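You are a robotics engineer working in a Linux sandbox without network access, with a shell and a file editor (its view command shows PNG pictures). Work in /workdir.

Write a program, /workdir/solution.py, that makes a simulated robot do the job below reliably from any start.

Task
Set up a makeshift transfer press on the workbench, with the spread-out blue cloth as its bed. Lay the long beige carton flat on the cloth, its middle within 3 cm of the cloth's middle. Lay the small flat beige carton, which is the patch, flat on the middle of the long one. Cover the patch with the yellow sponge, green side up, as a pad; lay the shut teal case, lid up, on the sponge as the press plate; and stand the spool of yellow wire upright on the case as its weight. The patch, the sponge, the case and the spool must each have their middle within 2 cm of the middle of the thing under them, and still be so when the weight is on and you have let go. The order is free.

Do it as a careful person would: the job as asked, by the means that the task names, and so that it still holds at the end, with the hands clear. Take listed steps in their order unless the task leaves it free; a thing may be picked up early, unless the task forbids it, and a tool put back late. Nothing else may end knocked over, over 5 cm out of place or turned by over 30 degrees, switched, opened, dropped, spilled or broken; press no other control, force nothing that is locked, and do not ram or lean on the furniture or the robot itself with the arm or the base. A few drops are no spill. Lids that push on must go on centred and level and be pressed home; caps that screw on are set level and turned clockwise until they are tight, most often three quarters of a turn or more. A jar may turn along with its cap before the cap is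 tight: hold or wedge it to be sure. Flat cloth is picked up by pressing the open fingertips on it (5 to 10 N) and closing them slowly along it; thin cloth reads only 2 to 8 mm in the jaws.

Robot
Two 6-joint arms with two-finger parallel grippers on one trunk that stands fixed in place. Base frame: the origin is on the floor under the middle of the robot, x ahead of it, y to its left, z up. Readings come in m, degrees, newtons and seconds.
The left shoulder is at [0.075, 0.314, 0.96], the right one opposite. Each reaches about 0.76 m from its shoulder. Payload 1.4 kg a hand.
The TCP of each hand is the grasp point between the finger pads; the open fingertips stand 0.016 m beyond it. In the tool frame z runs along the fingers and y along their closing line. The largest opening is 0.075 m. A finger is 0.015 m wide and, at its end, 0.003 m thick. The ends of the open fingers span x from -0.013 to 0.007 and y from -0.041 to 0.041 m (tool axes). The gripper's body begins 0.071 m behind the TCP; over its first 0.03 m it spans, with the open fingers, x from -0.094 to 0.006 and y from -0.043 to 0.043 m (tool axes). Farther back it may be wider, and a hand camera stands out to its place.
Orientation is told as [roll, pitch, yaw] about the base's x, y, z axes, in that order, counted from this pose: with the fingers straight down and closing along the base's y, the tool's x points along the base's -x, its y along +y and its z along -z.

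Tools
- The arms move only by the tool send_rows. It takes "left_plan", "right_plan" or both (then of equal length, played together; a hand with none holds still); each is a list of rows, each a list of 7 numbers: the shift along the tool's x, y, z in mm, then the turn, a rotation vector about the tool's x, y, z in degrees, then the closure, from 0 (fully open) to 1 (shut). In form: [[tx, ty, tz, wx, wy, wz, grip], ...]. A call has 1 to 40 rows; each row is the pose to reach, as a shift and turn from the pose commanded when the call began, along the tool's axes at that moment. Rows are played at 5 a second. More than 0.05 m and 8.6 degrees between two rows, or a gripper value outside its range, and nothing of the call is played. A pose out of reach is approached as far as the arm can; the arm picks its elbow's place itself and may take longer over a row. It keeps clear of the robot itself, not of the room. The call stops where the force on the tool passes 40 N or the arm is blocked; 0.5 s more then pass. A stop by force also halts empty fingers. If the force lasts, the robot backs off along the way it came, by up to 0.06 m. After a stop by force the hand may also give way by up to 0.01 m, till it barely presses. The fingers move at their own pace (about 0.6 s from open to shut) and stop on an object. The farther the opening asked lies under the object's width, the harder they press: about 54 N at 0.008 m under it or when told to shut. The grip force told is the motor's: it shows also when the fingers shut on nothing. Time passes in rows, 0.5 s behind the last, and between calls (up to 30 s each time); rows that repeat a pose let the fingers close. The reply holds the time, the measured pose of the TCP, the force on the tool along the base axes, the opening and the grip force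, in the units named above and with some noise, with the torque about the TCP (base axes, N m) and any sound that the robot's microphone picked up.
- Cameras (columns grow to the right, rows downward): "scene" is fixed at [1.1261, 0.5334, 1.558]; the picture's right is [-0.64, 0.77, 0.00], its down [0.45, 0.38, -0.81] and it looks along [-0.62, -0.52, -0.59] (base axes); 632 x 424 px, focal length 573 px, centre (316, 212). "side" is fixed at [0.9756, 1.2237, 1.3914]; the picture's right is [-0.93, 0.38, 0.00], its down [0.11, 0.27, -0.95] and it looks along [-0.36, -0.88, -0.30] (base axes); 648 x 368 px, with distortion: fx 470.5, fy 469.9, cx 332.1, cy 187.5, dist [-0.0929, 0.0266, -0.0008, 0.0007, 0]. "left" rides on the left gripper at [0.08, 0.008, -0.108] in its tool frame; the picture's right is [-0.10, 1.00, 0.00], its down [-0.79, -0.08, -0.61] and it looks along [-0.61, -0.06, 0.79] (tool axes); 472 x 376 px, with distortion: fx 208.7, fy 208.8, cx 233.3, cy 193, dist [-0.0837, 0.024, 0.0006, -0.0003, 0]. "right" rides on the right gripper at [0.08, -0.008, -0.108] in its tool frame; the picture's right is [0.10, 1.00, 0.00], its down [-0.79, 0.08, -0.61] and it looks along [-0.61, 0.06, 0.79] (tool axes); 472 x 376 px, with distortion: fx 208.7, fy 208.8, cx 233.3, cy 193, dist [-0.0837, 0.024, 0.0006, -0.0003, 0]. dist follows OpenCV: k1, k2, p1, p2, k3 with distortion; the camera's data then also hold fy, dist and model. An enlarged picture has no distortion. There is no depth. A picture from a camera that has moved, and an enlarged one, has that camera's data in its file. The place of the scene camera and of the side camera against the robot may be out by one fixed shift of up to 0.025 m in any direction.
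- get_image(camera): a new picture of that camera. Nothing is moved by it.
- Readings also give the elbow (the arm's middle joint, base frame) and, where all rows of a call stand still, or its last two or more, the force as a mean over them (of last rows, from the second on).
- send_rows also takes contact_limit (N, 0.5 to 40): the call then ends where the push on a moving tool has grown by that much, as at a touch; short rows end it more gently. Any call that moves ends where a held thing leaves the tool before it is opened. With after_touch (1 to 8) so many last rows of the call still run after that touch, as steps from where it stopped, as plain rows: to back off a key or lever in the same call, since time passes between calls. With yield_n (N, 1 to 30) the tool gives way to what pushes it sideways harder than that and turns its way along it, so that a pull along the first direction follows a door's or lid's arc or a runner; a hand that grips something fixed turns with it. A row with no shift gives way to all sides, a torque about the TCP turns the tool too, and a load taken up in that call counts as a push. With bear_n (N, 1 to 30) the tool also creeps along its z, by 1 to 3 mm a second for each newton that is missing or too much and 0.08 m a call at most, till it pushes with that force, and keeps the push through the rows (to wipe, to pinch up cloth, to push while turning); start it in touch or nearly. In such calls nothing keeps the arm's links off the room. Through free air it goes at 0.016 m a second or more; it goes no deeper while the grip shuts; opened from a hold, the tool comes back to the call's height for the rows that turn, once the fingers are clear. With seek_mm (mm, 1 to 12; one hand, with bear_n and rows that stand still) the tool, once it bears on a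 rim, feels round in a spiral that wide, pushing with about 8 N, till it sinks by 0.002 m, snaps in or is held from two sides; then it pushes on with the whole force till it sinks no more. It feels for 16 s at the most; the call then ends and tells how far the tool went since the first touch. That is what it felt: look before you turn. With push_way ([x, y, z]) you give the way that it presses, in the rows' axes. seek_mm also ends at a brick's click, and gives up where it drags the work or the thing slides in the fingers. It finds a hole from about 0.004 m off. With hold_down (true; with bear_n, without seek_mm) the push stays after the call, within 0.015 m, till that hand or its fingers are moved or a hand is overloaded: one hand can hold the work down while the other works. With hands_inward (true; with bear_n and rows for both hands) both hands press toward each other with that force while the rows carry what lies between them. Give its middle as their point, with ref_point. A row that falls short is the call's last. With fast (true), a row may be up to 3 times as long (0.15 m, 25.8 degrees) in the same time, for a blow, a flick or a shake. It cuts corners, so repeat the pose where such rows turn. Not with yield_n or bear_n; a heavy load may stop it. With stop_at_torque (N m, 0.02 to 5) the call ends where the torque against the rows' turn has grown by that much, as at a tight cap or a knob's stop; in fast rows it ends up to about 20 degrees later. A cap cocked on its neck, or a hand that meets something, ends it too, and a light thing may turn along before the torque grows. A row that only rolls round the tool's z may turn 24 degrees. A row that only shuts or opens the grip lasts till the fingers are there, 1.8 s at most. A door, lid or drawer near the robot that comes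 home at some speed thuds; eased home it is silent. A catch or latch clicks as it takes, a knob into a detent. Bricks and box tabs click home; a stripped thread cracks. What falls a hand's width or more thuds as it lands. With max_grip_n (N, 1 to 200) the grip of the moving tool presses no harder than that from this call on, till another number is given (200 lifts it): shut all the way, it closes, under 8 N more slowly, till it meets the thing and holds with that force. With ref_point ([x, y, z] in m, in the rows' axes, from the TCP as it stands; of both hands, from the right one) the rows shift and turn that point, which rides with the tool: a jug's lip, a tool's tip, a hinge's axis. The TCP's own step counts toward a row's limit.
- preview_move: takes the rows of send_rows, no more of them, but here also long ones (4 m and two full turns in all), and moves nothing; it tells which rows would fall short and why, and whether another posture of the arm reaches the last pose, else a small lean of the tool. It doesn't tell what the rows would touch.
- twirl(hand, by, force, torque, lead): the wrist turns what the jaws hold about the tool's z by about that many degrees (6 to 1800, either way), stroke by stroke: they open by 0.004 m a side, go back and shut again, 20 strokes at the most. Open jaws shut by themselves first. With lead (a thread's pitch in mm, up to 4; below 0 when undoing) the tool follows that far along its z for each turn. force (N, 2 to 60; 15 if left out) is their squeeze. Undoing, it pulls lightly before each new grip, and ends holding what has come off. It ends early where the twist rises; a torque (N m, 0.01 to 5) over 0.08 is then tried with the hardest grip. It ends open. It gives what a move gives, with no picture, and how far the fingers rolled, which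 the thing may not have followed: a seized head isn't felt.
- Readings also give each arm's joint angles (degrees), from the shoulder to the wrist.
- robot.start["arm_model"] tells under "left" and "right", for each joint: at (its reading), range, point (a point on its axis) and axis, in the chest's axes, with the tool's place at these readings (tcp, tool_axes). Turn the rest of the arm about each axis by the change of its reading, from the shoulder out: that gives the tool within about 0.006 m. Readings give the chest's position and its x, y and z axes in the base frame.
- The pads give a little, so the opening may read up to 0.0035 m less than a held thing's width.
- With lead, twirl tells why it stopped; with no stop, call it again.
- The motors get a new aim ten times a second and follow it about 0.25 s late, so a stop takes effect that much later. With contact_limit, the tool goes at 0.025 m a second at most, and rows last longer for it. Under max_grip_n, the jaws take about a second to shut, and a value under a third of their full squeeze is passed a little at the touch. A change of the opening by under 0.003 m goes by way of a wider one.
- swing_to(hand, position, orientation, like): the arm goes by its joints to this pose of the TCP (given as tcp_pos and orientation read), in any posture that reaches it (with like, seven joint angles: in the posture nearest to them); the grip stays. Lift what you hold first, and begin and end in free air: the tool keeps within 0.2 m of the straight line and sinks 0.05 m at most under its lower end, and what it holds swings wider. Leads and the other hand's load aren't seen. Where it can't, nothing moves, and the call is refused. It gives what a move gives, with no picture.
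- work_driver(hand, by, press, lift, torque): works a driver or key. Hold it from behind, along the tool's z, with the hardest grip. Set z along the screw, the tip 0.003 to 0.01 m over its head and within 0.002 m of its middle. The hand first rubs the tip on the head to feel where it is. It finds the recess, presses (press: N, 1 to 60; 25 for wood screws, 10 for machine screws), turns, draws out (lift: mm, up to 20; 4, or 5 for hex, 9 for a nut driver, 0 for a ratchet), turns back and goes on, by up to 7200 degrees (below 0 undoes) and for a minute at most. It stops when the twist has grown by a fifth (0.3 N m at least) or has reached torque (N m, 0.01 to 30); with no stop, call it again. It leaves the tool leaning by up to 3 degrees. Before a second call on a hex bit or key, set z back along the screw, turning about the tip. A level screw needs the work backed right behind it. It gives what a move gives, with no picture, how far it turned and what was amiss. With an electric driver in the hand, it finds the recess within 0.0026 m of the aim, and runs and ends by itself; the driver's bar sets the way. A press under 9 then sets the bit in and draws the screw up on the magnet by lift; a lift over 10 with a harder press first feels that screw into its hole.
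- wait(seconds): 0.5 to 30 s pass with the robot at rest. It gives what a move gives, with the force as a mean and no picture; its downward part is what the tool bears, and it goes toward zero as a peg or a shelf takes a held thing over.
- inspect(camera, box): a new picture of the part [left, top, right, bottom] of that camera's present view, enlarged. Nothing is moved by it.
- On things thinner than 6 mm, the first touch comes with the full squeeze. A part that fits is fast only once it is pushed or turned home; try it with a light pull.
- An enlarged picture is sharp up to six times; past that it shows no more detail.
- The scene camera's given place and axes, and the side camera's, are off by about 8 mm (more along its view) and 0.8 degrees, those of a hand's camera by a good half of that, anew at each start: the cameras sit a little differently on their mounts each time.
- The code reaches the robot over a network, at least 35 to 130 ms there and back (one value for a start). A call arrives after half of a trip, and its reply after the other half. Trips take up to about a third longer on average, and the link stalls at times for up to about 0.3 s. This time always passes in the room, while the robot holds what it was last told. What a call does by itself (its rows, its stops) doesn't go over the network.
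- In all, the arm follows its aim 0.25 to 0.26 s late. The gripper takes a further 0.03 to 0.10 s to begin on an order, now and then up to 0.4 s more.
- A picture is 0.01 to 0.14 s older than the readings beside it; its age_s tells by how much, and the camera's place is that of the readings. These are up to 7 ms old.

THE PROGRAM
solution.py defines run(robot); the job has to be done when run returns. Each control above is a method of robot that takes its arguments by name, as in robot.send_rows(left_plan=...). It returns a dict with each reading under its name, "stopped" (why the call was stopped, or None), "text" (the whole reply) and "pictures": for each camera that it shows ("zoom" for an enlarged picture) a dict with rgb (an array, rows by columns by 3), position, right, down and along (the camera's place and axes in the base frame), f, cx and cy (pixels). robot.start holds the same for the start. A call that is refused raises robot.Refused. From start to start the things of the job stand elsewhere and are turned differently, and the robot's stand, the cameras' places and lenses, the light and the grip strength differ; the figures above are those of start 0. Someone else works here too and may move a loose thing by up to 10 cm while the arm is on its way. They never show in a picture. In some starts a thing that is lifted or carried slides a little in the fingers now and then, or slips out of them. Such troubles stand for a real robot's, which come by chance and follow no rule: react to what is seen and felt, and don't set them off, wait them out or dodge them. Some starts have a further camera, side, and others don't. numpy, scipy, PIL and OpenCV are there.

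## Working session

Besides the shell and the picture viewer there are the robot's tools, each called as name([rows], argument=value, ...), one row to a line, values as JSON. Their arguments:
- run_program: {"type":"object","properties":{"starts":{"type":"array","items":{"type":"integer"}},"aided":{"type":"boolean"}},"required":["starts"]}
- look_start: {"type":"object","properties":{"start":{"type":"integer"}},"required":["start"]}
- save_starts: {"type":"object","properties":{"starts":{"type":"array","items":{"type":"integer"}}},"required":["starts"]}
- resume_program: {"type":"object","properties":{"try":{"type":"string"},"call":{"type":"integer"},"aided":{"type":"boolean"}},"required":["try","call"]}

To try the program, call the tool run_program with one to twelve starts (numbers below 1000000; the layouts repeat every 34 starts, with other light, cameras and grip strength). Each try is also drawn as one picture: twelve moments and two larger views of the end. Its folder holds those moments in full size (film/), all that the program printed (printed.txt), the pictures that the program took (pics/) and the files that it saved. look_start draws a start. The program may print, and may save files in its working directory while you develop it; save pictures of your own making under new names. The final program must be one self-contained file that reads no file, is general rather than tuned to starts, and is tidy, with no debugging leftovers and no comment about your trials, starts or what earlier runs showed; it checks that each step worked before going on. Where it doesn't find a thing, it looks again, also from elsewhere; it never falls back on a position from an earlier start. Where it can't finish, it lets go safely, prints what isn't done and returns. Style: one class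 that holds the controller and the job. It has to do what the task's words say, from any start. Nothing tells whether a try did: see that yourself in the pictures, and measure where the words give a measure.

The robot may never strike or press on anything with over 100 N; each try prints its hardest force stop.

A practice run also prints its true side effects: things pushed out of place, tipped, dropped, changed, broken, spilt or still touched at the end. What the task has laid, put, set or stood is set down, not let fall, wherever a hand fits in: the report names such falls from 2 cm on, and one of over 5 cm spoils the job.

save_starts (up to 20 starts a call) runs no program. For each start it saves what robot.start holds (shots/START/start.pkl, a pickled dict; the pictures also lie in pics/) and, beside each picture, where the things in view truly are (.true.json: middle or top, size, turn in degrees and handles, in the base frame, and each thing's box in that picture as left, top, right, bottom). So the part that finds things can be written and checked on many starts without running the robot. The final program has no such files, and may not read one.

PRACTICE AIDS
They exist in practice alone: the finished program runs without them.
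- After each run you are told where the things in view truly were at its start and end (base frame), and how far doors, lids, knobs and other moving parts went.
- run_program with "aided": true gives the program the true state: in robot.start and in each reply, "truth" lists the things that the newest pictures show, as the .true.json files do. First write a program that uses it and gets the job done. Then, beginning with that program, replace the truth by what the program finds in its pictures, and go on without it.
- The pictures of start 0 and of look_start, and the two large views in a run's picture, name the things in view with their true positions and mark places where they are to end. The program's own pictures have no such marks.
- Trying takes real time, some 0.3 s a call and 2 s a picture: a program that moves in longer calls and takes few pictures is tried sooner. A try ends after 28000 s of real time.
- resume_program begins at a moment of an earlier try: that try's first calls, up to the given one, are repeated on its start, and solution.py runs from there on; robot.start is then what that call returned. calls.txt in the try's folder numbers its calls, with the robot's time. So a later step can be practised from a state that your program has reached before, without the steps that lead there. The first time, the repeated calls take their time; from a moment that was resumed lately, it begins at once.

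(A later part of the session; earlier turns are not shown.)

```bash
cd /workdir/dev; wc -l src/*; cat src/a_geom.py src/b_things.py
```

```text
   91 src/a_geom.py
  106 src/b_things.py
  153 src/c_vision.py
  194 src/d_plan.py
  161 src/e_move.py
  312 src/f_look.py
  207 src/g_job.py
 1224 total
"""Stack a makeshift transfer press on the blue cloth: long carton, patch, sponge, case, spool.

The scene camera tells roughly where things lie.  Every grasp and every setting-down is then
steered by the camera on the hand, by fitting the things' known shapes to its pictures.
Poses are 4 x 4 matrices in metres; a thing's pose is that of the middle of its underside.
"""
from collections import Counter
from itertools import product
from types import SimpleNamespace

import cv2
import numpy as np
from scipy.spatial import ConvexHull
from scipy.spatial.transform import Rotation

UP = np.array([0.0, 0.0, 1.0])
FINGERS_DOWN = np.diag([-1.0, 1.0, -1.0])


def frame(position=(0, 0, 0), axes=np.eye(3)):
    """Pose (or array of poses) from position and axes."""
    position, axes = np.asarray(position, float), np.asarray(axes, float)
    pose = np.zeros(np.broadcast_shapes(position.shape[:-1], axes.shape[:-2]) + (4, 4))
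    pose[..., :3, :3], pose[..., :3, 3], pose[..., 3, 3] = axes, position, 1
    return pose


def turn(axis, degrees):
    """Rotation matrix (or array of them) about the x, y or z axis."""
    vectors = np.radians(np.asarray(degrees, float))[..., None] * np.eye(3)["xyz".index(axis)]
    return Rotation.from_rotvec(vectors.reshape(-1, 3)).as_matrix().reshape(vectors.shape + (3,))


def carry(pose, points):
    """Points given in a pose's own frame, told in the frame around it."""
    return points @ np.swapaxes(pose[..., :3, :3], -1, -2) + pose[..., None, :3, 3]


def nudge(pose, shift, twist=(0, 0, 0), pivot=None):
    """The pose turned by a rotation vector about the pivot (else about itself), then shifted."""
    axes = Rotation.from_rotvec(twist).as_matrix()
    pivot = pose[..., :3, 3] if pivot is None else pivot
    return frame((pose[..., :3, 3] - pivot) @ axes.T + pivot + shift, axes @ pose[..., :3, :3])


def unit(vectors):
    return vectors / (np.linalg.norm(vectors, axis=-1, keepdims=True) + 1e-12)


def heading(vector):
    return np.degrees(np.arctan2(vector[..., 1], vector[..., 0]))


def wrap(degrees, period=360):
    return (degrees + period / 2) % period - period / 2


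def ramp(value, zero, one):
    return np.clip((value - zero) / (one - zero), 0, 1)


def lattice(*spans, step=0.004):
    """All shifts within so much along x, y and z."""
    return np.array(list(product(*(np.linspace(-span, span, 2 * round(span / step) + 1) for span in spans))))


def slab(length, width, levels, corner=0.0):
    """Corner points of a block with rounded upright edges; each level is a height and an inset."""
    angles = np.radians(np.arange(7.5, 360, 15))
    circle = np.stack([np.cos(angles), np.sin(angles)], 1)
    core = np.sign(circle) * [length / 2 - corner, width / 2 - corner]
    return np.array([(x, y, height) for height, inset in levels
                     for x, y in np.unique(core + (corner - inset) * circle, axis=0)])


def solid(points, colour=None):
    """A convex part: its bounding planes, and points along its edges with the faces that meet there."""
    hull = ConvexHull(points)
    samples = []
    for face, other in product(range(len(hull.simplices)), range(3)):
        beside = hull.neighbors[face, other]
        normals = hull.equations[[face, beside], :3]
        if face < beside and normals[0] @ normals[1] < 0.9999:
            start, end = points[np.delete(hull.simplices[face], other)]
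            count = int(np.ceil(np.linalg.norm(end - start) / 0.004))
            samples += [(start + (end - start) * (k + 0.5) / count, unit(end - start), *normals)
                        for k in range(count)]
    spots, along, first, second = np.swapaxes(samples, 0, 1)
    return SimpleNamespace(colour=colour, corners=points, planes=np.unique(hull.equations.round(7), axis=0),
                           spots=spots, along=along, first=first, second=second)


BENCH = 0.900
CLOTH_TOP = BENCH + 0.006
WALL_GAP = 0.021  # between the bench's edge, as it shows, and the wall
LONG, PATCH, SPONGE, CASE, SPOOL = LAYERS = ("long carton", "patch", "sponge", "case", "spool")
SIZE = {LONG: (0.168, 0.049, 0.016), PATCH: (0.042, 0.030, 0.012), SPONGE: (0.096, 0.066, 0.032),
        CASE: (0.070, 0.050, 0.026), SPOOL: (0.056, 0.056, 0.040)}
PARTS = {
    LONG: [solid(slab(0.168, 0.049, [(0, 0), (0.0158, 0.0003)]), "shaded beige"),
           solid(slab(0.168, 0.049, [(0.0157, 0), (0.016, 0)]), "beige")],
    PATCH: [solid(slab(0.042, 0.030, [(0, 0), (0.0118, 0.0003)]), "shaded beige"),
            solid(slab(0.042, 0.030, [(0.0117, 0), (0.012, 0)]), "beige")],
    SPONGE: [solid(slab(0.0958, 0.0654, [(0, 0.0023), (0.0023, 0), (0.029, 0)], 0.009), "yellow"),
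             solid(slab(0.096, 0.0656, [(0.0258, 0), (0.030, 0), (0.032, 0.002)], 0.009), "green")],
    CASE: [solid(slab(0.070, 0.050, [(0, 0), (0.026, 0)]), "teal")],
    SPOOL: [solid(slab(0.051, 0.051, [(0.003, 0), (0.039, 0)], 0.0255), "yellow"),
            solid(slab(0.056, 0.056, [(0.038, 0), (0.040, 0)], 0.028), "white")],
}
# Ranges of log(red / green) and log(blue / green), counted from the colour of the bench's wood:
# (none below, full from, full up to, none above).
COLOURS = {
    "blue": ((-0.85, -0.65, -0.30, -0.15), (0.30, 0.50, 2.0, 3.0)),
    "teal": ((-5.0, -4.0, -0.70, -0.35), (0.00, 0.12, 0.55, 0.70)),
    "green": ((-1.10, -0.90, -0.36, -0.15), (-0.70, -0.50, 0.02, 0.14)),
    "yellow": ((-0.45, -0.25, 0.20, 0.32), (-5.0, -4.0, -0.40, -0.15)),
    "beige": ((-0.14, -0.07, 0.10, 0.20), (0.03, 0.12, 0.24, 0.36)),
    "shaded beige": ((-0.32, -0.20, 0.08, 0.16), (-0.01, 0.07, 0.50, 0.62)),
    "wood": ((-0.15, -0.08, 0.12, 0.20), (-0.25, -0.15, 0.04, 0.11)),
    "white": ((-0.27, -0.19, -0.02, 0.06), (0.05, 0.14, 0.28, 0.38)),
}
CLOTH_TINT = np.array([-0.52, 0.75, -0.70])

# How each thing is taken: places along it, sides (0: across its width, 90: across its length), how far
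# the jaws may be askew (degrees), heights of the fingertips over its underside, and the squeeze (N).
GRASPS = {
    LONG: ((0, -0.015, -0.03, -0.04, -0.05), (0,), (0, 5, 10), (0.003, 0.006), 30),
    PATCH: ((0, -0.006), (0, 90), (0, 8, 16, 24), (0.0025,), 15),
    SPONGE: ((0, -0.01, -0.02), (0,), (0, 4, 8), (0.008, 0.012), 7),
    CASE: ((0, -0.006, -0.012), (0,), (0, 5, 10), (0.004,), 25),
    SPOOL: ((0, -0.004), range(0, 180, 10), (0,), (0.012, 0.018), 35),
}
# A thing that cannot be taken where it lies is first slid under a fingertip: to within this radius of the
# arm's base, and off the wall.
EASY_REACH = {LONG: 0.69, PATCH: 0.64, SPONGE: 0.65, CASE: 0.65, SPOOL: 0.665}
SLIDING_PRESS = 2.2  # N

HANDS = ("left", "right")
ARM_BASE = {"left": np.array([0.06, 0.3, 0.96]), "right": np.array([0.06, -0.3, 0.96])}
SHOULDER, UPPER_ARM, FOREARM, FOREARM_BEND, WRIST_LINK = 0.02, 0.264, 0.2523, 13.8, 0.074
WRIST = np.array([-0.044, 0, -0.1664])
FULL_STRETCH = 0.5155
JOINT_PLAY = np.array([0.2, 0.5, 0.45, 0.4, 0.3, 0.25])  # degrees by which friction keeps each joint behind
JOINT_STIFFNESS = np.array([80, 80, 80, 10, 10, 10])  # N m per radian
PAD = np.array([0.001, 0, 0.009])  # the part of the fingers that holds a flat thing
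# Balls (x, y, z, radius) that fill the fingers, open and shut, and the rest of the hand with its camera.
OPEN_FINGERS, SHUT_FINGERS = (np.array([(x, side * (half_gap + y), z, radius) for side in (-1, 1) for x, y, z, radius in [
    (0.001, 0.0015, 0.011, 0.005), (-0.004, 0.0035, -0.004, 0.007), (-0.015, 0.0075, -0.03, 0.011),
    (-0.015, 0.0235, -0.058, 0.006), (-0.058, 0.0235, -0.058, 0.006)]]) for half_gap in (0.0375, 0))
HAND_BALLS = np.array([(x, side * y, z, radius) for side in (-1, 1) for x, y, z, radius in [
    (-0.004, 0.035, -0.081, 0.011), (-0.004, 0.012, -0.081, 0.011), (-0.082, 0.033, -0.085, 0.011),
    (-0.04, 0.048, -0.066, 0.007), (0.084, 0.008, -0.115, 0.015)]]
    + [(-0.044, 0, -0.12, 0.036), (*WRIST, 0.045), (-0.044, 0, -0.24, 0.047), (0.02, 0, -0.125, 0.008),
       (0.05, 0, -0.12, 0.008)])

TIP = np.array([0.0063, 0.039, 0.016])  # the corner of an open fingertip that the hand's camera sees
# What the hand's camera sees of a finger whose pad lies at y = 0, and of the gripper's body.
FINGER_SHAPE = np.array([(0.008, -0.0005, 0.017), (-0.002, -0.0005, 0.017), (0.008, 0.005, 0.017),
                         (-0.002, 0.005, 0.017), (-0.012, -0.0005, -0.062), (-0.062, -0.0005, -0.062),
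                         (-0.012, 0.040, -0.062), (-0.062, 0.040, -0.062)])
FINGERS = {side: solid(FINGER_SHAPE * [1, side, 1]) for side in (-1, 1)}
GRIPPER_BODY = solid(np.array(list(product((-0.095, 0.004), (-0.07, 0.07), (-0.11, -0.06)))))


class Setback(Exception):
    """A step did not go as planned; the job looks again and goes on from there."""


class Impasse(Exception):
    """The job cannot be finished."""


class TransferPress:
    """The controller and the job."""

    def __init__(self, robot):
        self.robot = robot
        self.readings = robot.start
        self.casts = {}  # per camera: its colour cast
        self.scene_pose = None  # the scene camera's pose, corrected by the sizes of the things
        self.mount_errors = {}  # per hand: by how much its camera really sits elsewhere
        self.errors = {hand: (np.zeros(3), np.eye(3)) for hand in HANDS}  # true tool pose against the read one
        self.aims = {}  # per hand: the pose last commanded
        self.anchored = set()  # the hands whose error is known from a look
        self.drags = {hand: np.zeros(6) for hand in HANDS}  # per joint: the way its friction is wound up (-1 to 1)
        self.grips = {hand: 0.0 for hand in HANDS}
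        self.held = {}  # per hand: the name of the thing in it, and its pose in the tool's frame
        self.places = {}  # per thing that is not in a hand: its pose
        self.pile = []  # the layers that lie on one another, from below
        self.misses = Counter()  # per thing: how often in a row a hand did not find it at its place
        self.placings = Counter()  # per thing: how often it has been put on the pile
        self.cloth = self.middle = self.bench = None  # the cloth's outline and middle, and the bench's outline
        self.wall = np.array([0, 0, 0, 1.0])  # its outward normal and its distance along that
        self.homes = {hand: heading(self.read_pose(hand)[:3, 3] - ARM_BASE[hand]) for hand in HANDS}
        self.wholes = {camera: self.view_of(camera, picture) for camera, picture in robot.start["pictures"].items()}
        self.mounts = {hand: np.linalg.inv(self.read_pose(hand)) @ self.wholes[hand].pose for hand in HANDS}
```

```bash
cd /workdir/dev; cat src/c_vision.py
```

```text
    # ------------------------------------------------------------------ pictures

    def view_of(self, camera, picture):
        """An undistorted, white-balanced picture with the pose of its camera."""
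        rgb, focal, centre = picture["rgb"], picture["f"], np.array([picture["cx"], picture["cy"]])
        if "dist" in picture:
            lens = np.array([[focal, 0, centre[0]], [0, picture["fy"], centre[1]], [0, 0, 1]])
            ideal = np.array([[focal, 0, centre[0]], [0, focal, centre[1]], [0, 0, 1]])
            rgb = cv2.undistort(rgb, lens, np.array(picture["dist"]), None, ideal)
        rgb = rgb.astype(np.float32)
        red, green, blue = cv2.split(np.log(cv2.GaussianBlur(rgb, (0, 0), 0.7) + 4))
        tint = cv2.merge([red - green, blue - green, green])
        cloth = (tint[..., 1] > 0.3) & (abs(tint[..., 0] + 0.425) < 0.225) & (green > 3.7)
        if camera not in self.casts and cloth.sum() > 1500:
            self.casts[camera] = np.median(tint[cloth], axis=0) - CLOTH_TINT
        tint -= self.casts.get(camera, (0.22, -0.28, 5.1))
        likeness = {colour: np.minimum(np.interp(tint[..., 0], reds, (0, 1, 1, 0)),
                                       np.interp(tint[..., 1], blues, (0, 1, 1, 0))).astype(np.float32)
                    for colour, (reds, blues) in COLOURS.items()}
        likeness["beige"] *= ramp(tint[..., 2], -1.6, -0.9)
        likeness["shaded beige"] = np.maximum(likeness["shaded beige"], likeness["wood"] * ramp(tint[..., 2], -0.7, -1))
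        likeness["shaded beige"] *= np.interp(tint[..., 2], (-2.3, -1.9, -0.7, -0.4), (0, 1, 1, 0.6))
        likeness["white"] *= ramp(tint[..., 2], -0.9, -0.5)
        axes = Rotation.from_matrix(np.array([picture["right"], picture["down"], picture["along"]]).T)
        return SimpleNamespace(rgb=rgb, tint=tint, likeness=likeness, focal=focal, centre=centre - 0.5,
                               pose=frame(picture["position"], axes.as_matrix()))

    @staticmethod
    def project(view, points):
        """Pixels and depths of points."""
        local = (points - view.pose[:3, 3]) @ view.pose[:3, :3]
        depth = np.maximum(local[..., 2], 1e-3)
        return view.centre + view.focal * local[..., :2] / depth[..., None], depth

    @staticmethod
    def unproject(view, pixels, height):
        """Where the rays through the pixels meet a level plane; rays that miss it end far away."""
        rays = np.c_[(pixels - view.centre) / view.focal, np.ones(len(pixels))] @ view.pose[:3, :3].T
        return view.pose[:3, 3] + rays * (height - view.pose[2, 3]) / np.minimum(rays[:, 2:], -1e-3)

    @staticmethod
    def sample(image, pixels):
        """Values of an image between its pixels; zero outside it."""
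        grid = np.clip(pixels, -9, 9999).astype(np.float32).reshape(len(pixels), -1, 2)
        return cv2.remap(image, grid, None, cv2.INTER_LINEAR).reshape(pixels.shape[:-1] + image.shape[2:])

    @staticmethod
    def hidden(eye, points, part, pose):
        """Which points a part hides from the eye."""
        inverse = np.linalg.inv(pose)
        eye, points = carry(inverse, eye[None])[0], carry(inverse, points)
        rate = (points - eye) @ part.planes[:, :3].T + 1e-12
        meet = -(part.planes[:, :3] @ eye + part.planes[:, 3]) / rate
        enter = np.where(rate < 0, meet, 0).max(1)
        return enter < np.minimum(np.where(rate > 0, meet, np.inf).min(1),
                                  1 - 0.0002 / np.linalg.norm(points - eye, axis=1))

    def edges(self, view, name, pose, screens=()):
        """Stretches of outline of a thing's parts, as far as they are in sight: their points, their outward
        ways, the colour within, and the colour beyond if that belongs to the same thing."""
        eye, size = view.pose[:3, 3], np.array(view.rgb.shape[1::-1])
        for part, other in zip(PARTS[name], PARTS[name][::-1]):
            points, axes = carry(pose, part.spots), pose[:3, :3].T
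            rays = unit(points - eye)
            pixels, depth = self.project(view, points)
            keep = np.sum(rays * (part.first @ axes), 1) * np.sum(rays * (part.second @ axes), 1) < 0
            keep &= (depth > 0.02) & np.all((pixels > 5) & (pixels < size - 6), 1)
            for screen, place in [*screens, (other, pose)]:
                if screen is not part:
                    keep[keep] = ~self.hidden(eye, points[keep], screen, place)
            outward = unit(np.cross(part.along @ axes, rays))
            outward *= np.where(np.sum(outward * ((part.first + part.second) @ axes), 1) < 0, -1, 1)[:, None]
            seam = self.hidden(eye, 2 * (points + 0.0005 * outward) - eye, other, pose)
            for chosen, beyond in ((keep & ~seam, None), (keep & seam, other.colour)):
                if chosen.any():
                    yield SimpleNamespace(points=points[chosen], outward=outward[chosen],
                                          within=part.colour, beyond=beyond)

    def find_edges(self, view, edge, reach):
        """Search across an expected edge.  Gives per point its normal in the picture, the offset (pixels) of
        what was found, and its strength."""
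        pixels, depth = self.project(view, edge.points)
        normal = unit(self.project(view, edge.points + 1e-4 * edge.outward)[0] - pixels)
        reach = np.clip(reach * view.focal / depth, 1.5, 24)[:, None]
        steps = np.arange(-np.ceil(reach.max()) - 4, np.ceil(reach.max()) + 5)
        grid = (pixels[:, None, None] + steps[:, None, None] * normal[:, None, None]
                + np.array([-1.2, 0, 1.2])[:, None] * (normal[:, None, None, ::-1] * [1, -1]))
        rgb, tint, within, beyond = (self.sample(image, grid).mean(2) for image in (
            view.rgb, view.tint, view.likeness[edge.within], view.likeness[edge.beyond or edge.within]))
        contrast = np.linalg.norm((tint[:, 2:] - tint[:, :-2]) * [1, 1, 0.5], axis=2)
        peak = (contrast[:, 3:-3] >= contrast[:, 2:-4]) & (contrast[:, 3:-3] >= contrast[:, 4:-2])
        inner, outer = np.maximum(within[:, 1:-7], within[:, 2:-6]), np.minimum(beyond[:, 6:-2], beyond[:, 7:-1])
        fits = (0.15 + 0.85 * inner) * (outer if edge.beyond else 1 - 0.5 * outer)
        strength = peak * ramp(contrast[:, 3:-3], 0.02, 0.14) * fits * (abs(steps[4:-4]) <= reach + 0.5)
        best = np.argmax(strength * np.exp(-0.5 * (steps[4:-4] / reach) ** 2), 1)
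        rows = np.arange(len(pixels))
        change = np.diff(rgb[rows[:, None], best[:, None] + np.arange(2, 7)], axis=1)
        weight = np.maximum(np.sum(change * change.sum(1, keepdims=True), 2), 0) + 1e-6
        offset = steps[4:-4][best] + weight @ [-1.5, -0.5, 0.5, 1.5] / weight.sum(1)
        return normal, offset, strength[rows, best]

    def fit(self, view, poses, spreads, camera_spread, pivot, screens=(), reach=0.006, hinge=None):
        """Move the things and the camera until the things' edges lie on the picture's.

        A spread tells how far a pose may be off: three shifts (m), then three turns (rad).  The
        camera turns about the pivot; a thing turns about the hinge, or else about itself.  The
        view's pose is changed in place.  Gives the new poses, and the share of each thing's
        outline that was found.
        """
        names, start = list(poses), view.pose
        prior = 1 / (np.concatenate([camera_spread, *(spreads[name] for name in names)]) + 1e-6) ** 2
        state, moved, found = np.zeros(len(prior)), dict(poses), {}
        for span in np.geomspace(reach, 0.001, 8):
            information, pull = np.diag(prior), -prior * state
            for k, name in enumerate(names, 1):
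                others = [(part, moved[other]) for other in names if other != name for part in PARTS[other]]
                centre, hits = (poses[name][:3, 3] if hinge is None else hinge) + state[6 * k:6 * k + 3], []
                for edge in self.edges(view, name, moved[name], [*screens, *others]):
                    points = edge.points
                    normal, offset, strength = self.find_edges(view, edge, span)
                    pixels, depth = self.project(view, points)
                    slope = np.c_[normal, -np.sum(normal * (pixels - view.centre), 1) / view.focal]
                    slope = slope @ view.pose[:3, :3].T
                    pixel = depth / view.focal
                    miss, noise = offset * pixel, np.hypot(0.0004, 0.4 * pixel)
                    rates = np.zeros((len(points), len(state)))
                    rates[:, :6] = -np.c_[slope, np.cross(points - pivot - state[:3], slope)]
                    rates[:, 6 * k:6 * k + 6] = np.c_[slope, np.cross(points - centre, slope)]
                    weight = 0.3 * strength / noise ** 2 / (1 + (miss / np.hypot(noise, span / 3)) ** 2)
                    information += rates.T @ (rates * weight[:, None])
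                    pull += rates.T @ (weight * miss)
                    hit = ramp(strength, 0.1, 0.4) * (abs(miss) < 2.5 * noise)
                    hits += list(hit[hit > 0] if edge.beyond else hit)
                found[name] = np.sum(hits) / max(len(hits), 12)
            state += np.linalg.solve(information, pull)
            view.pose = nudge(start, state[:3], state[3:6], pivot)
            moved = {name: nudge(poses[name], state[6 * k:6 * k + 3], state[6 * k + 3:6 * k + 6], hinge)
                     for k, name in enumerate(names, 1)}
        return moved, found

    def match(self, view, poses, shifts, screens=()):
        """How well the things' colours fill their outlines, for each of many trial shifts (0 to 1)."""
        total, count = np.zeros(len(shifts)), 0
        for name, pose in poses.items():
            others = [(part, poses[other]) for other in poses if other != name for part in PARTS[other]]
            for edge in self.edges(view, name, pose, [*screens, *others]):
                rim, step = edge.points[::2] + shifts[:, None], 0.003 * edge.outward[::2]
                image = cv2.merge([view.likeness[edge.within], view.tint[..., 2]])
                inner, outer = (self.sample(image, self.project(view, rim + side * step)[0]) for side in (-1, 1))
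                contrast = np.maximum(1 - outer[..., 0], 0.8 * ramp(abs(inner - outer)[..., 1], 0.1, 0.5))
                total += np.sum(inner[..., 0] * (0.15 + 0.85 * contrast), 1)
                count += len(step)
        return total / max(count, 12)
```

```bash
cd /workdir/dev; cat src/d_plan.py src/e_move.py
```

```text
    # ------------------------------------------------------------------ reach and room

    @staticmethod
    def joints_for(hand, poses):
        """Joint angles (degrees) that give tool poses as read, and the distance from shoulder to wrist link."""
        fingers, across = poses[..., :3, 2], poses[..., :3, 0]
        wrist = poses[..., :3, :3] @ WRIST + poses[..., :3, 3] - ARM_BASE[hand]
        outward = unit(wrist * [1, 1, 0])
        pitch = np.arctan2(np.sum(fingers * outward, -1), fingers[..., 2]) % (2 * np.pi)
        out = np.sum(wrist * outward, -1) - SHOULDER - WRIST_LINK * np.sin(pitch)
        up = wrist[..., 2] - WRIST_LINK * np.cos(pitch)
        stretch = np.hypot(out, up)
        bend = np.arccos(np.clip((stretch ** 2 - UPPER_ARM ** 2 - FOREARM ** 2) / (2 * UPPER_ARM * FOREARM), -1, 1))
        lean = np.arctan2(out, up) - np.arctan2(FOREARM * np.sin(bend), UPPER_ARM + FOREARM * np.cos(bend))
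        elbow = bend + np.radians(FOREARM_BEND)
        swing = np.arcsin(np.sum(fingers * np.cross(UP, outward), -1))
        unrolled = np.cos(pitch)[..., None] * outward - np.sin(pitch)[..., None] * UP
        roll = np.arctan2(np.sum(across * np.cross(fingers, unrolled), -1), np.sum(across * unrolled, -1))
        angles = np.stack([np.radians(heading(wrist)), lean, elbow, pitch - lean - elbow, swing, roll], -1)
        return np.degrees(angles), stretch

    @staticmethod
    def pose_for(hand, joints):
        """The tool pose that these joint angles give."""
        azimuth, lean, elbow, flex, swing, roll = joints
        links = [(90, SHOULDER), (lean, UPPER_ARM), (lean + elbow - FOREARM_BEND, FOREARM),
                 (lean + elbow + flex, WRIST_LINK)]
        wrist = ARM_BASE[hand] + turn("z", azimuth) @ sum(turn("y", angle) @ UP * length for angle, length in links)
        axes = turn("z", azimuth) @ turn("y", lean + elbow + flex) @ turn("x", -swing) @ turn("z", roll)
        return frame(wrist - axes @ WRIST, axes)

    def as_read(self, hand, poses):
        """What the readings will be when the tool truly has these poses."""
        shift, twist = self.errors[hand]
        return frame(poses[..., :3, 3] - shift, poses[..., :3, :3] @ twist.T)

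    def as_true(self, hand, pose):
        """Where the tool truly is when it is read at this pose."""
        shift, twist = self.errors[hand]
        return frame(pose[:3, 3] + shift, pose[:3, :3] @ twist)

    def slack(self, hand, poses):
        """How far (m) true tool poses lie inside the arm's reach; the wrist's limits count as reach."""
        joints, stretch = self.joints_for(hand, self.as_read(hand, poses))
        wrist_room = np.min([86, 86, 116] - abs(joints[..., 3:]), -1)
        return np.minimum(np.minimum(FULL_STRETCH - stretch, stretch - 0.18), 0.002 * wrist_room)

    @staticmethod
    def distance(poses, balls, name, place):
        """Least distance between a thing and balls that ride on the poses."""
        length, width, height = SIZE[name]
        corner = width / 2 if name == SPOOL else 0
        local = carry(np.linalg.inv(place) @ poses, balls[:, :3])
        flat = abs(local[..., :2]) - [length / 2 - corner, width / 2 - corner]
        beside = np.maximum(np.linalg.norm(np.maximum(flat, 0), axis=-1) - corner, 0)
        return np.min(np.hypot(beside, np.maximum(local[..., 2] - height, 0)) - balls[:, 3], -1)

    def wall_gap(self, poses, balls):
        """Least distance between the wall and balls that ride on the poses."""
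        return self.wall[3] - np.max(carry(poses, balls[:, :3]) @ self.wall[:3] + balls[:, 3], -1)

    def room(self, hand, poses, floor, others, fingers=OPEN_FINGERS, spare=0.0):
        """For tool poses at a thing lying at height `floor`: cost of their tightness (infinite where they
        cannot be had with so much to spare), and per other thing whether it is in the way."""
        slack, wall = self.slack(hand, poses), self.wall_gap(poses, np.vstack([HAND_BALLS, fingers]))
        lowest = np.min(carry(poses, HAND_BALLS[:, :3])[..., 2] - HAND_BALLS[:, 3], -1) - BENCH
        cost = 2 * (ramp(slack, 0.025, 0) ** 2 + ramp(lowest, 0.024, 0) ** 2 + ramp(wall, 0.03, 0) ** 2)
        cost[np.minimum(slack, np.minimum(lowest, wall - 0.002)) < spare] = np.inf
        blocked = {}
        for name, place in others.items():
            gap = self.distance(poses, HAND_BALLS, name, place)
            if place[2, 3] + SIZE[name][2] > floor + 0.005:
                gap = np.minimum(gap, self.distance(poses, fingers, name, place) + 0.003)
            cost += 2 * ramp(gap, 0.025, 0.005) ** 2
            blocked[name] = gap < 0.004 + spare
        return cost, blocked

    @staticmethod
    def grasps(name, place):
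        """Ways to take a thing: the tool's poses in the thing's frame, and what speaks against each."""
        spots, sides, skews, heights, _ = GRASPS[name]
        skews = sorted({sign * skew for skew in skews for sign in (-1, 1)})
        spot, side, end, skew, height, tilt = np.array(list(product(
            spots, sides, (0, 180), skews, heights, (0, 10, 20, 26, 32, 38, 42, 46, 49, 52, 54, 56, 58)))).T
        axes = turn("z", side + end + skew) @ turn("y", -tilt) @ FINGERS_DOWN
        position = turn("z", side + end)[:, :, 0] * spot[:, None] - axes @ PAD
        on_cloth = 0.0015 * (place[2, 3] > BENCH + 0.003)
        position[:, 2] = height + on_cloth + 0.016 * np.cos(np.radians(tilt)) + 0.007 * np.sin(np.radians(tilt))
        cost = (((tilt - 34) / 25) ** 2 + (skew / max(skews[-1], 1)) ** 2 + 150 * (height - heights[0])
                + 2 * (spot / min(spots)) ** 2 + 0.2 * (side * (name == PATCH) > 0))
        return frame(position, axes), cost

    @staticmethod
    def clamped(name, held):
        """A thing's poses in the tool's frame once the shutting jaws have squared and centred it."""
        across = held[..., 1, :3] * [1, 1, 0]
        if name != SPOOL:
            across = across * (abs(across) == abs(across).max(-1, keepdims=True))
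        twist = np.cross((held[..., :3, :3] @ unit(across)[..., None])[..., 0], [0, 1, 0])
        axes = Rotation.from_rotvec(twist).as_matrix()
        position = (axes @ (held[..., :3, 3] - PAD)[..., None])[..., 0] + PAD
        return frame(position * [1, 0, 1], axes @ held[..., :3, :3])

    @staticmethod
    def fingertip_holds(name):
        """Ways to press the shut fingers on a thing's top: the tool's poses in the thing's frame, and what
        speaks against each.  Rolled on its side, the hand can lie flatter and so reaches farther."""
        length, width, top = SIZE[name]
        ends = {LONG: (-0.06, 0.06)}.get(name, (0,))
        end, short, side, tilt, roll = np.array(list(product(
            ends, np.linspace(0, width / 2 - 0.007, 4), range(0, 360, 6), (20, 32, 44, 52, 58, 62, 66, 70, 74, 78, 82),
            (-78, -62, -30, 0, 30, 62, 78)))).T
        axes = turn("z", side) @ turn("y", -tilt) @ FINGERS_DOWN @ turn("z", roll)
        tips = np.array(list(product((-0.002, 0.006), (-0.003, 0.003), [0.016]))) @ np.swapaxes(axes, 1, 2)
        lowest = tips[np.arange(len(tips)), tips[..., 2].argmin(1)]
        position = end[:, None] * [1, 0, 0] - turn("z", side)[:, :, 0] * short[:, None] + top * UP - lowest
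        return frame(position, axes), 150 * short + ((tilt - 34) / 35) ** 2

    def stroke(self, name, hand):
        """The shift that brings a thing within a hand's easy reach and off the wall, without running it into
        the cloth's rim or over the bench's edge; and the things in its way."""
        place = self.places[name]
        shifts = lattice(0.08, 0.08, 0, step=0.01)
        lengths = np.linalg.norm(shifts, axis=1)
        moved = nudge(place, shifts)
        rim = np.array([(*corner, 0) for corner in slab(*SIZE[name][:2], [(0, 0)], SIZE[name][1] / 2.1)[::3, :3]])
        centres = moved[:, :3, 3]
        cost = (60 * np.maximum(np.linalg.norm((centres - ARM_BASE[hand])[:, :2], axis=1) - EASY_REACH[name], 0)
                + 80 * np.maximum(0.095 - self.wall_gap(moved, np.zeros((1, 4))), 0) + 10 * lengths
                + 80 * np.maximum(0.04 - self.depth(self.bench, centres), 0))
        if place[2, 3] < BENCH + 0.003:
            cost += 100 * np.maximum(self.depth(self.cloth, carry(moved, rim[:, :3])).max(1) + 0.008, 0)
        hits = {other: np.minimum(*(self.distance(nudge(place, share * shifts), rim, other, pose) for share in (0.5, 1)))
                < min(0.008, self.distance(place, rim, other, pose) - 0.001)
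                for other, pose in self.places.items() if other != name}
        cost += sum((9 if other in self.pile else 2) * hit for other, hit in hits.items())
        best = np.where((lengths > 0.025) & (lengths < 0.085), cost, np.inf).argmin()
        return shifts[best], [other for other in hits if hits[other][best]]

    @staticmethod
    def depth(outline, points):
        """How far points lie inside an outline."""
        depths = [cv2.pointPolygonTest(outline, (x, y), True) for x, y, _ in points.reshape(-1, 3).tolist()]
        return np.reshape(depths, points.shape[:-1])

    def settings(self, hand, name, held, goal, others):
        """For each way of holding a thing (its poses in the tool's frame): the best tool pose for setting it
        down at the goal, level if at all possible, and its cost."""
        level = np.linalg.inv(held)[:, None]
        veer, dip = np.array(list(product((0, -10, 10, -20, 20, -32, 32, -45, 45), (0, -4, 4, -9, 9)))).T
        level = frame(axes=turn("z", -heading(np.cross(level[..., :3, 1], UP)))) @ level
        goals = goal + SIZE[name][0] / 2 * np.radians(abs(dip))[:, None] * UP
        poses = frame(goals, turn("z", heading(goal - ARM_BASE[hand]) + veer) @ turn("y", dip)) @ level
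        cost, blocked = self.room(hand, poses, goal[2], others)
        cost += 2 * ramp(self.slack(hand, nudge(poses, 0.035 * UP)), 0.035, 0) ** 2
        cost += (veer / 40) ** 2 + abs(dip) + np.where(sum(blocked.values()), np.inf, 0)
        best, rows = cost.argmin(1), np.arange(len(held))
        return poses[rows, best], cost[rows, best]

    def plan(self, name, goal, hands=HANDS, sliding=False, near=None):
        """The best way to take a thing, or to slide it: the hand, its pose, and the things in the way.  A thing
        is taken so that it can be set down at the goal, if there is one.  With `near`, the hand is already at
        the thing and is to turn little from that pose.  None if it cannot be done."""
        place, best = self.places[name], None
        others = {other: pose for other, pose in self.places.items() if other != name}
        local, base_cost = self.fingertip_holds(name) if sliding else self.grasps(name, place)
        for hand in hands:
            reached = np.flatnonzero(self.slack(hand, place @ local) > -0.002)
            poses = place @ local[reached]
            limits = place[2, 3], others, SHUT_FINGERS if sliding else OPEN_FINGERS, 0.003 if near is None else -0.002
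            cost, blocked = self.room(hand, poses, *limits)
            stroke, blockers = self.stroke(name, hand) if sliding else (None, [])
            for share in (0.5, 1) if sliding else ():
                for other, hit in self.room(hand, nudge(poses, share * stroke), *limits)[1].items():
                    blocked[other] |= hit
            cost += base_cost[reached] + np.sum((self.joints_for(hand, poses)[0][:, 4:] / 60) ** 2, 1)
            cost += sum((12 if other in self.pile else 4) * hit for other, hit in blocked.items())
            if near is not None:
                cost += 4 * np.sum((poses - near)[:, :3, :3] ** 2, (1, 2))
            short = [k for k in np.argsort(cost)[:150] if np.isfinite(cost[k])]
            if short and goal is not None:
                held = self.clamped(name, np.linalg.inv(local[reached[short]]))
                cost[short] += np.minimum(self.settings(hand, name, held, goal, others)[1], 9)
            k = min(short, key=cost.__getitem__, default=None)
            if short and (best is None or cost[k] < best.cost):
                blockers += [other for other in blocked if blocked[other][k]]
                best = SimpleNamespace(hand=hand, sliding=sliding, pose=poses[k], stroke=stroke, cost=cost[k],
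                                       blockers=[other for other in blockers if other not in self.pile])
        return best

    @staticmethod
    def inward(hand, pose):
        """The level direction from a pose to the arm's base."""
        return unit((ARM_BASE[hand] - pose[:3, 3]) * [1, 1, 0])
    # ------------------------------------------------------------------ moving

    def read_pose(self, hand):
        axes = Rotation.from_euler("xyz", self.readings[hand + "_orientation"], degrees=True).as_matrix()
        return frame(self.readings[hand + "_tcp_pos"], axes @ FINGERS_DOWN)

    def tool(self, hand):
        return self.as_true(hand, self.read_pose(hand))

    def gap(self, hand):
        return self.readings[hand + "_finger_gap"]

    def take_aim(self, hand):
        """Command the pose that the tool is read at, so that the commanded pose is known again."""
        pose = self.aims[hand] = self.read_pose(hand)
        self.drags[hand] = np.zeros(6)
        angles = Rotation.from_matrix(pose[:3, :3] @ FINGERS_DOWN).as_euler("xyz", degrees=True)
        try:
            self.readings = self.robot.swing_to(hand=hand, position=pose[:3, 3].tolist(), orientation=angles.tolist(),
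                                                like=list(self.readings[hand + "_joint angles"]))
        except self.robot.Refused:
            pass

    def send(self, hand, poses, **options):
        """Play commanded poses, in as many rows as their distances take.  A call that is stopped is a setback."""
        path = []
        for start, goal in zip([self.aims[hand], *poses], poses):
            shift = goal[:3, 3] - start[:3, 3]
            twist = Rotation.from_matrix(goal[:3, :3] @ start[:3, :3].T).as_rotvec()
            count = 1 + int(max(np.linalg.norm(shift) / 0.04, np.degrees(np.linalg.norm(twist)) / 8))
            path += [nudge(start, shift * k / count, twist * k / count) for k in range(1, count + 1)]
        for first in range(0, len(path), 40):
            steps = np.linalg.inv(self.aims[hand]) @ path[first:first + 40]
            rows = np.c_[1000 * steps[:, :3, 3], Rotation.from_matrix(steps[:, :3, :3]).as_rotvec(degrees=True),
                         np.full(len(steps), self.grips[hand])]
            self.readings = self.robot.send_rows(**{hand + "_plan": rows.tolist()}, **options)
            self.aims[hand] = self.aims[hand] @ steps[-1]
            if self.readings["stopped"]:
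                reason = self.readings["stopped"]
                self.take_aim(hand)
                raise Setback(reason)
            if hand in self.held and self.gap(hand) < 0.008:
                raise Setback(f"the {self.held[hand][0]} slipped out of the fingers")

    def follow(self, hand, poses, presses=0.0):
        """Lead the tool through true poses.  Each joint is commanded ahead by what friction and load hold
        it back, and by what it takes to press down with so many newtons at each pose."""
        have = self.joints_for(hand, self.read_pose(hand))[0]
        limit = 2.5 * JOINT_PLAY + 1.2
        lead = np.clip(self.joints_for(hand, self.aims[hand])[0] - have, -limit, limit)
        wants, commands = self.joints_for(hand, self.as_read(hand, poses))[0], []
        for want, press in zip(wants, np.broadcast_to(presses, len(poses))):
            change = (np.sign(want - have) - self.drags[hand]) * (1 - np.exp(-abs(want - have) / 0.25))
            self.drags[hand] += change
            lead, have = lead + JOINT_PLAY * change, want
            joints = want + lead
            if press:
                heights = np.array([self.pose_for(hand, want + step)[2, 3] for step in np.eye(6)])
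                levers = (heights - self.pose_for(hand, want)[2, 3]) / np.radians(1)
                joints -= np.degrees(press * levers / JOINT_STIFFNESS)
            joints = np.clip(joints, [-140, -85, FOREARM_BEND + 5, -87, -87, -117], [165, 115, 170, 87, 87, 117])
            commands.append(self.pose_for(hand, joints))
        self.send(hand, np.array(commands))

    @staticmethod
    def between(hand, start, goal, step):
        """Poses from start to goal, eased in and out, along an arc about the arm's base."""
        offsets = [pose[:3, 3] - ARM_BASE[hand] for pose in (start, goal)]
        sweep = wrap(heading(offsets[1]) - heading(offsets[0]))
        swung_back = turn("z", -sweep)
        twist = Rotation.from_matrix(start[:3, :3].T @ swung_back @ goal[:3, :3]).as_rotvec()
        rows = max(np.linalg.norm(offsets[1] - offsets[0]) / step, (np.degrees(np.linalg.norm(twist)) + abs(sweep)) / 6)
        share = 0.5 - 0.5 * np.cos(np.linspace(0, np.pi, int(1.6 * rows) + 2)[1:, None])
        straight = frame(offsets[0] + share * (swung_back @ offsets[1] - offsets[0]),
                         start[:3, :3] @ Rotation.from_rotvec(share * twist).as_matrix())
        return frame(ARM_BASE[hand], turn("z", share[:, 0] * sweep)) @ straight

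    def glide(self, hand, goal, tolerance=None, step=0.012):
        """Move straight to a true pose; with a tolerance, correct until the readings are that near to it."""
        self.follow(hand, self.between(hand, self.tool(hand), goal, step))
        for _ in range(3 if tolerance else 0):
            if np.linalg.norm(self.tool(hand)[:3, 3] - goal[:3, 3]) < tolerance:
                break
            self.follow(hand, self.between(hand, self.tool(hand), goal, 0.003))

    def settle(self, hand):
        """Wait until the arm has stopped swaying."""
        for _ in range(4):
            before = self.tool(hand)[:3, 3]
            self.readings = self.robot.wait(seconds=0.7)
            if np.linalg.norm(self.tool(hand)[:3, 3] - before) < 0.0008:
                break

    def bulk(self, hand):
        """Balls that fill the hand and its load, in the tool's frame."""
        if hand not in self.held:
            return np.vstack([HAND_BALLS, SHUT_FINGERS if self.grips[hand] else OPEN_FINGERS])
        name, held = self.held[hand]
        spots = carry(held, np.vstack([part.spots[::5] for part in PARTS[name]]))
        return np.vstack([HAND_BALLS, OPEN_FINGERS, np.c_[spots, np.zeros(len(spots))]])

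    def clearance(self, hand, poses):
        """Least distance of the hand and its load from the bench and from the things on it."""
        balls = self.bulk(hand)
        gaps = [self.distance(poses, balls, name, place) for name, place in self.places.items()]
        return np.min([np.min(carry(poses, balls[:, :3])[..., 2] - balls[:, 3], -1) - CLOTH_TOP, *gaps], 0)

    def off_wall(self, hand, poses, margin):
        """The poses, moved away from the wall where the hand comes nearer to it than the margin."""
        return nudge(poses, np.minimum(self.wall_gap(poses, self.bulk(hand)) - margin, 0)[..., None] * self.wall[:3])

    def travel(self, hand, goal):
        """Go to a true pose in free air, on the lowest path that stays clear of everything."""
        ends = np.array([self.tool(hand), goal])
        step = 0.018 if hand in self.held else 0.028

        def margin(path, at_ends, most):
            away = np.linalg.norm((path[:, None] - ends)[..., :2, 3], axis=2)
            return np.minimum(np.min(at_ends + 0.4 * away, 1), most)

        path = self.between(hand, *ends, step)
        for level in np.arange(ends[:, 2, 3].min() + 0.01, 1.15, 0.01):
            if np.all(self.clearance(hand, path) >= margin(path, self.clearance(hand, ends) - 0.004, 0.032)):
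                break
            corners = ends.copy()
            corners[:, 2, 3] = np.maximum(ends[:, 2, 3], level)
            stations = [ends[0], *(self.within_reach(hand, corner) for corner in corners), goal]
            path = np.vstack([self.between(hand, a, b, step) for a, b in zip(stations, stations[1:])])
        self.follow(hand, self.off_wall(hand, path, margin(path, self.wall_gap(ends, self.bulk(hand)), 0.03)))

    def within_reach(self, hand, pose):
        """The pose, drawn in toward the arm's base as far as it takes to reach it."""
        options = nudge(pose, np.arange(0, 0.2, 0.002)[:, None] * self.inward(hand, pose))
        stretch = self.joints_for(hand, self.as_read(hand, options))[1]
        return options[np.argmax(stretch < FULL_STRETCH - 0.002)]

    def stand_off(self, hand, pose, height):
        """A pose above the given one, and a little back along the fingers."""
        return self.within_reach(hand, nudge(pose, height * (UP - 0.5 * pose[:3, 2] * [1, 1, 0])))

    @staticmethod
    def radial_pose(hand, azimuth, radius, height, tilt):
        axes = turn("z", azimuth)
        position = ARM_BASE[hand] * [1, 1, 0] + axes @ [radius, 0, height]
        return frame(position, axes @ turn("y", -tilt) @ FINGERS_DOWN)

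    def park(self, hand):
        """Draw the arm in, out of the other's way and out of the scene camera's view of the bench."""
        rest = self.radial_pose(hand, self.homes[hand], 0.28, 1.08, 28)
        if np.linalg.norm(self.tool(hand)[:3, 3] - rest[:3, 3]) > 0.04:
            self.travel(hand, rest)

    def rise(self, hand, height):
        """Move straight up, as far as the arm's reach allows."""
        self.glide(hand, self.within_reach(hand, nudge(self.tool(hand), height * UP)), 0.012)

    def set_grip(self, hand, closure, force=200):
        if closure != self.grips[hand]:
            self.grips[hand] = closure
            self.send(hand, np.repeat(self.aims[hand][None], 3, 0), max_grip_n=force)
```

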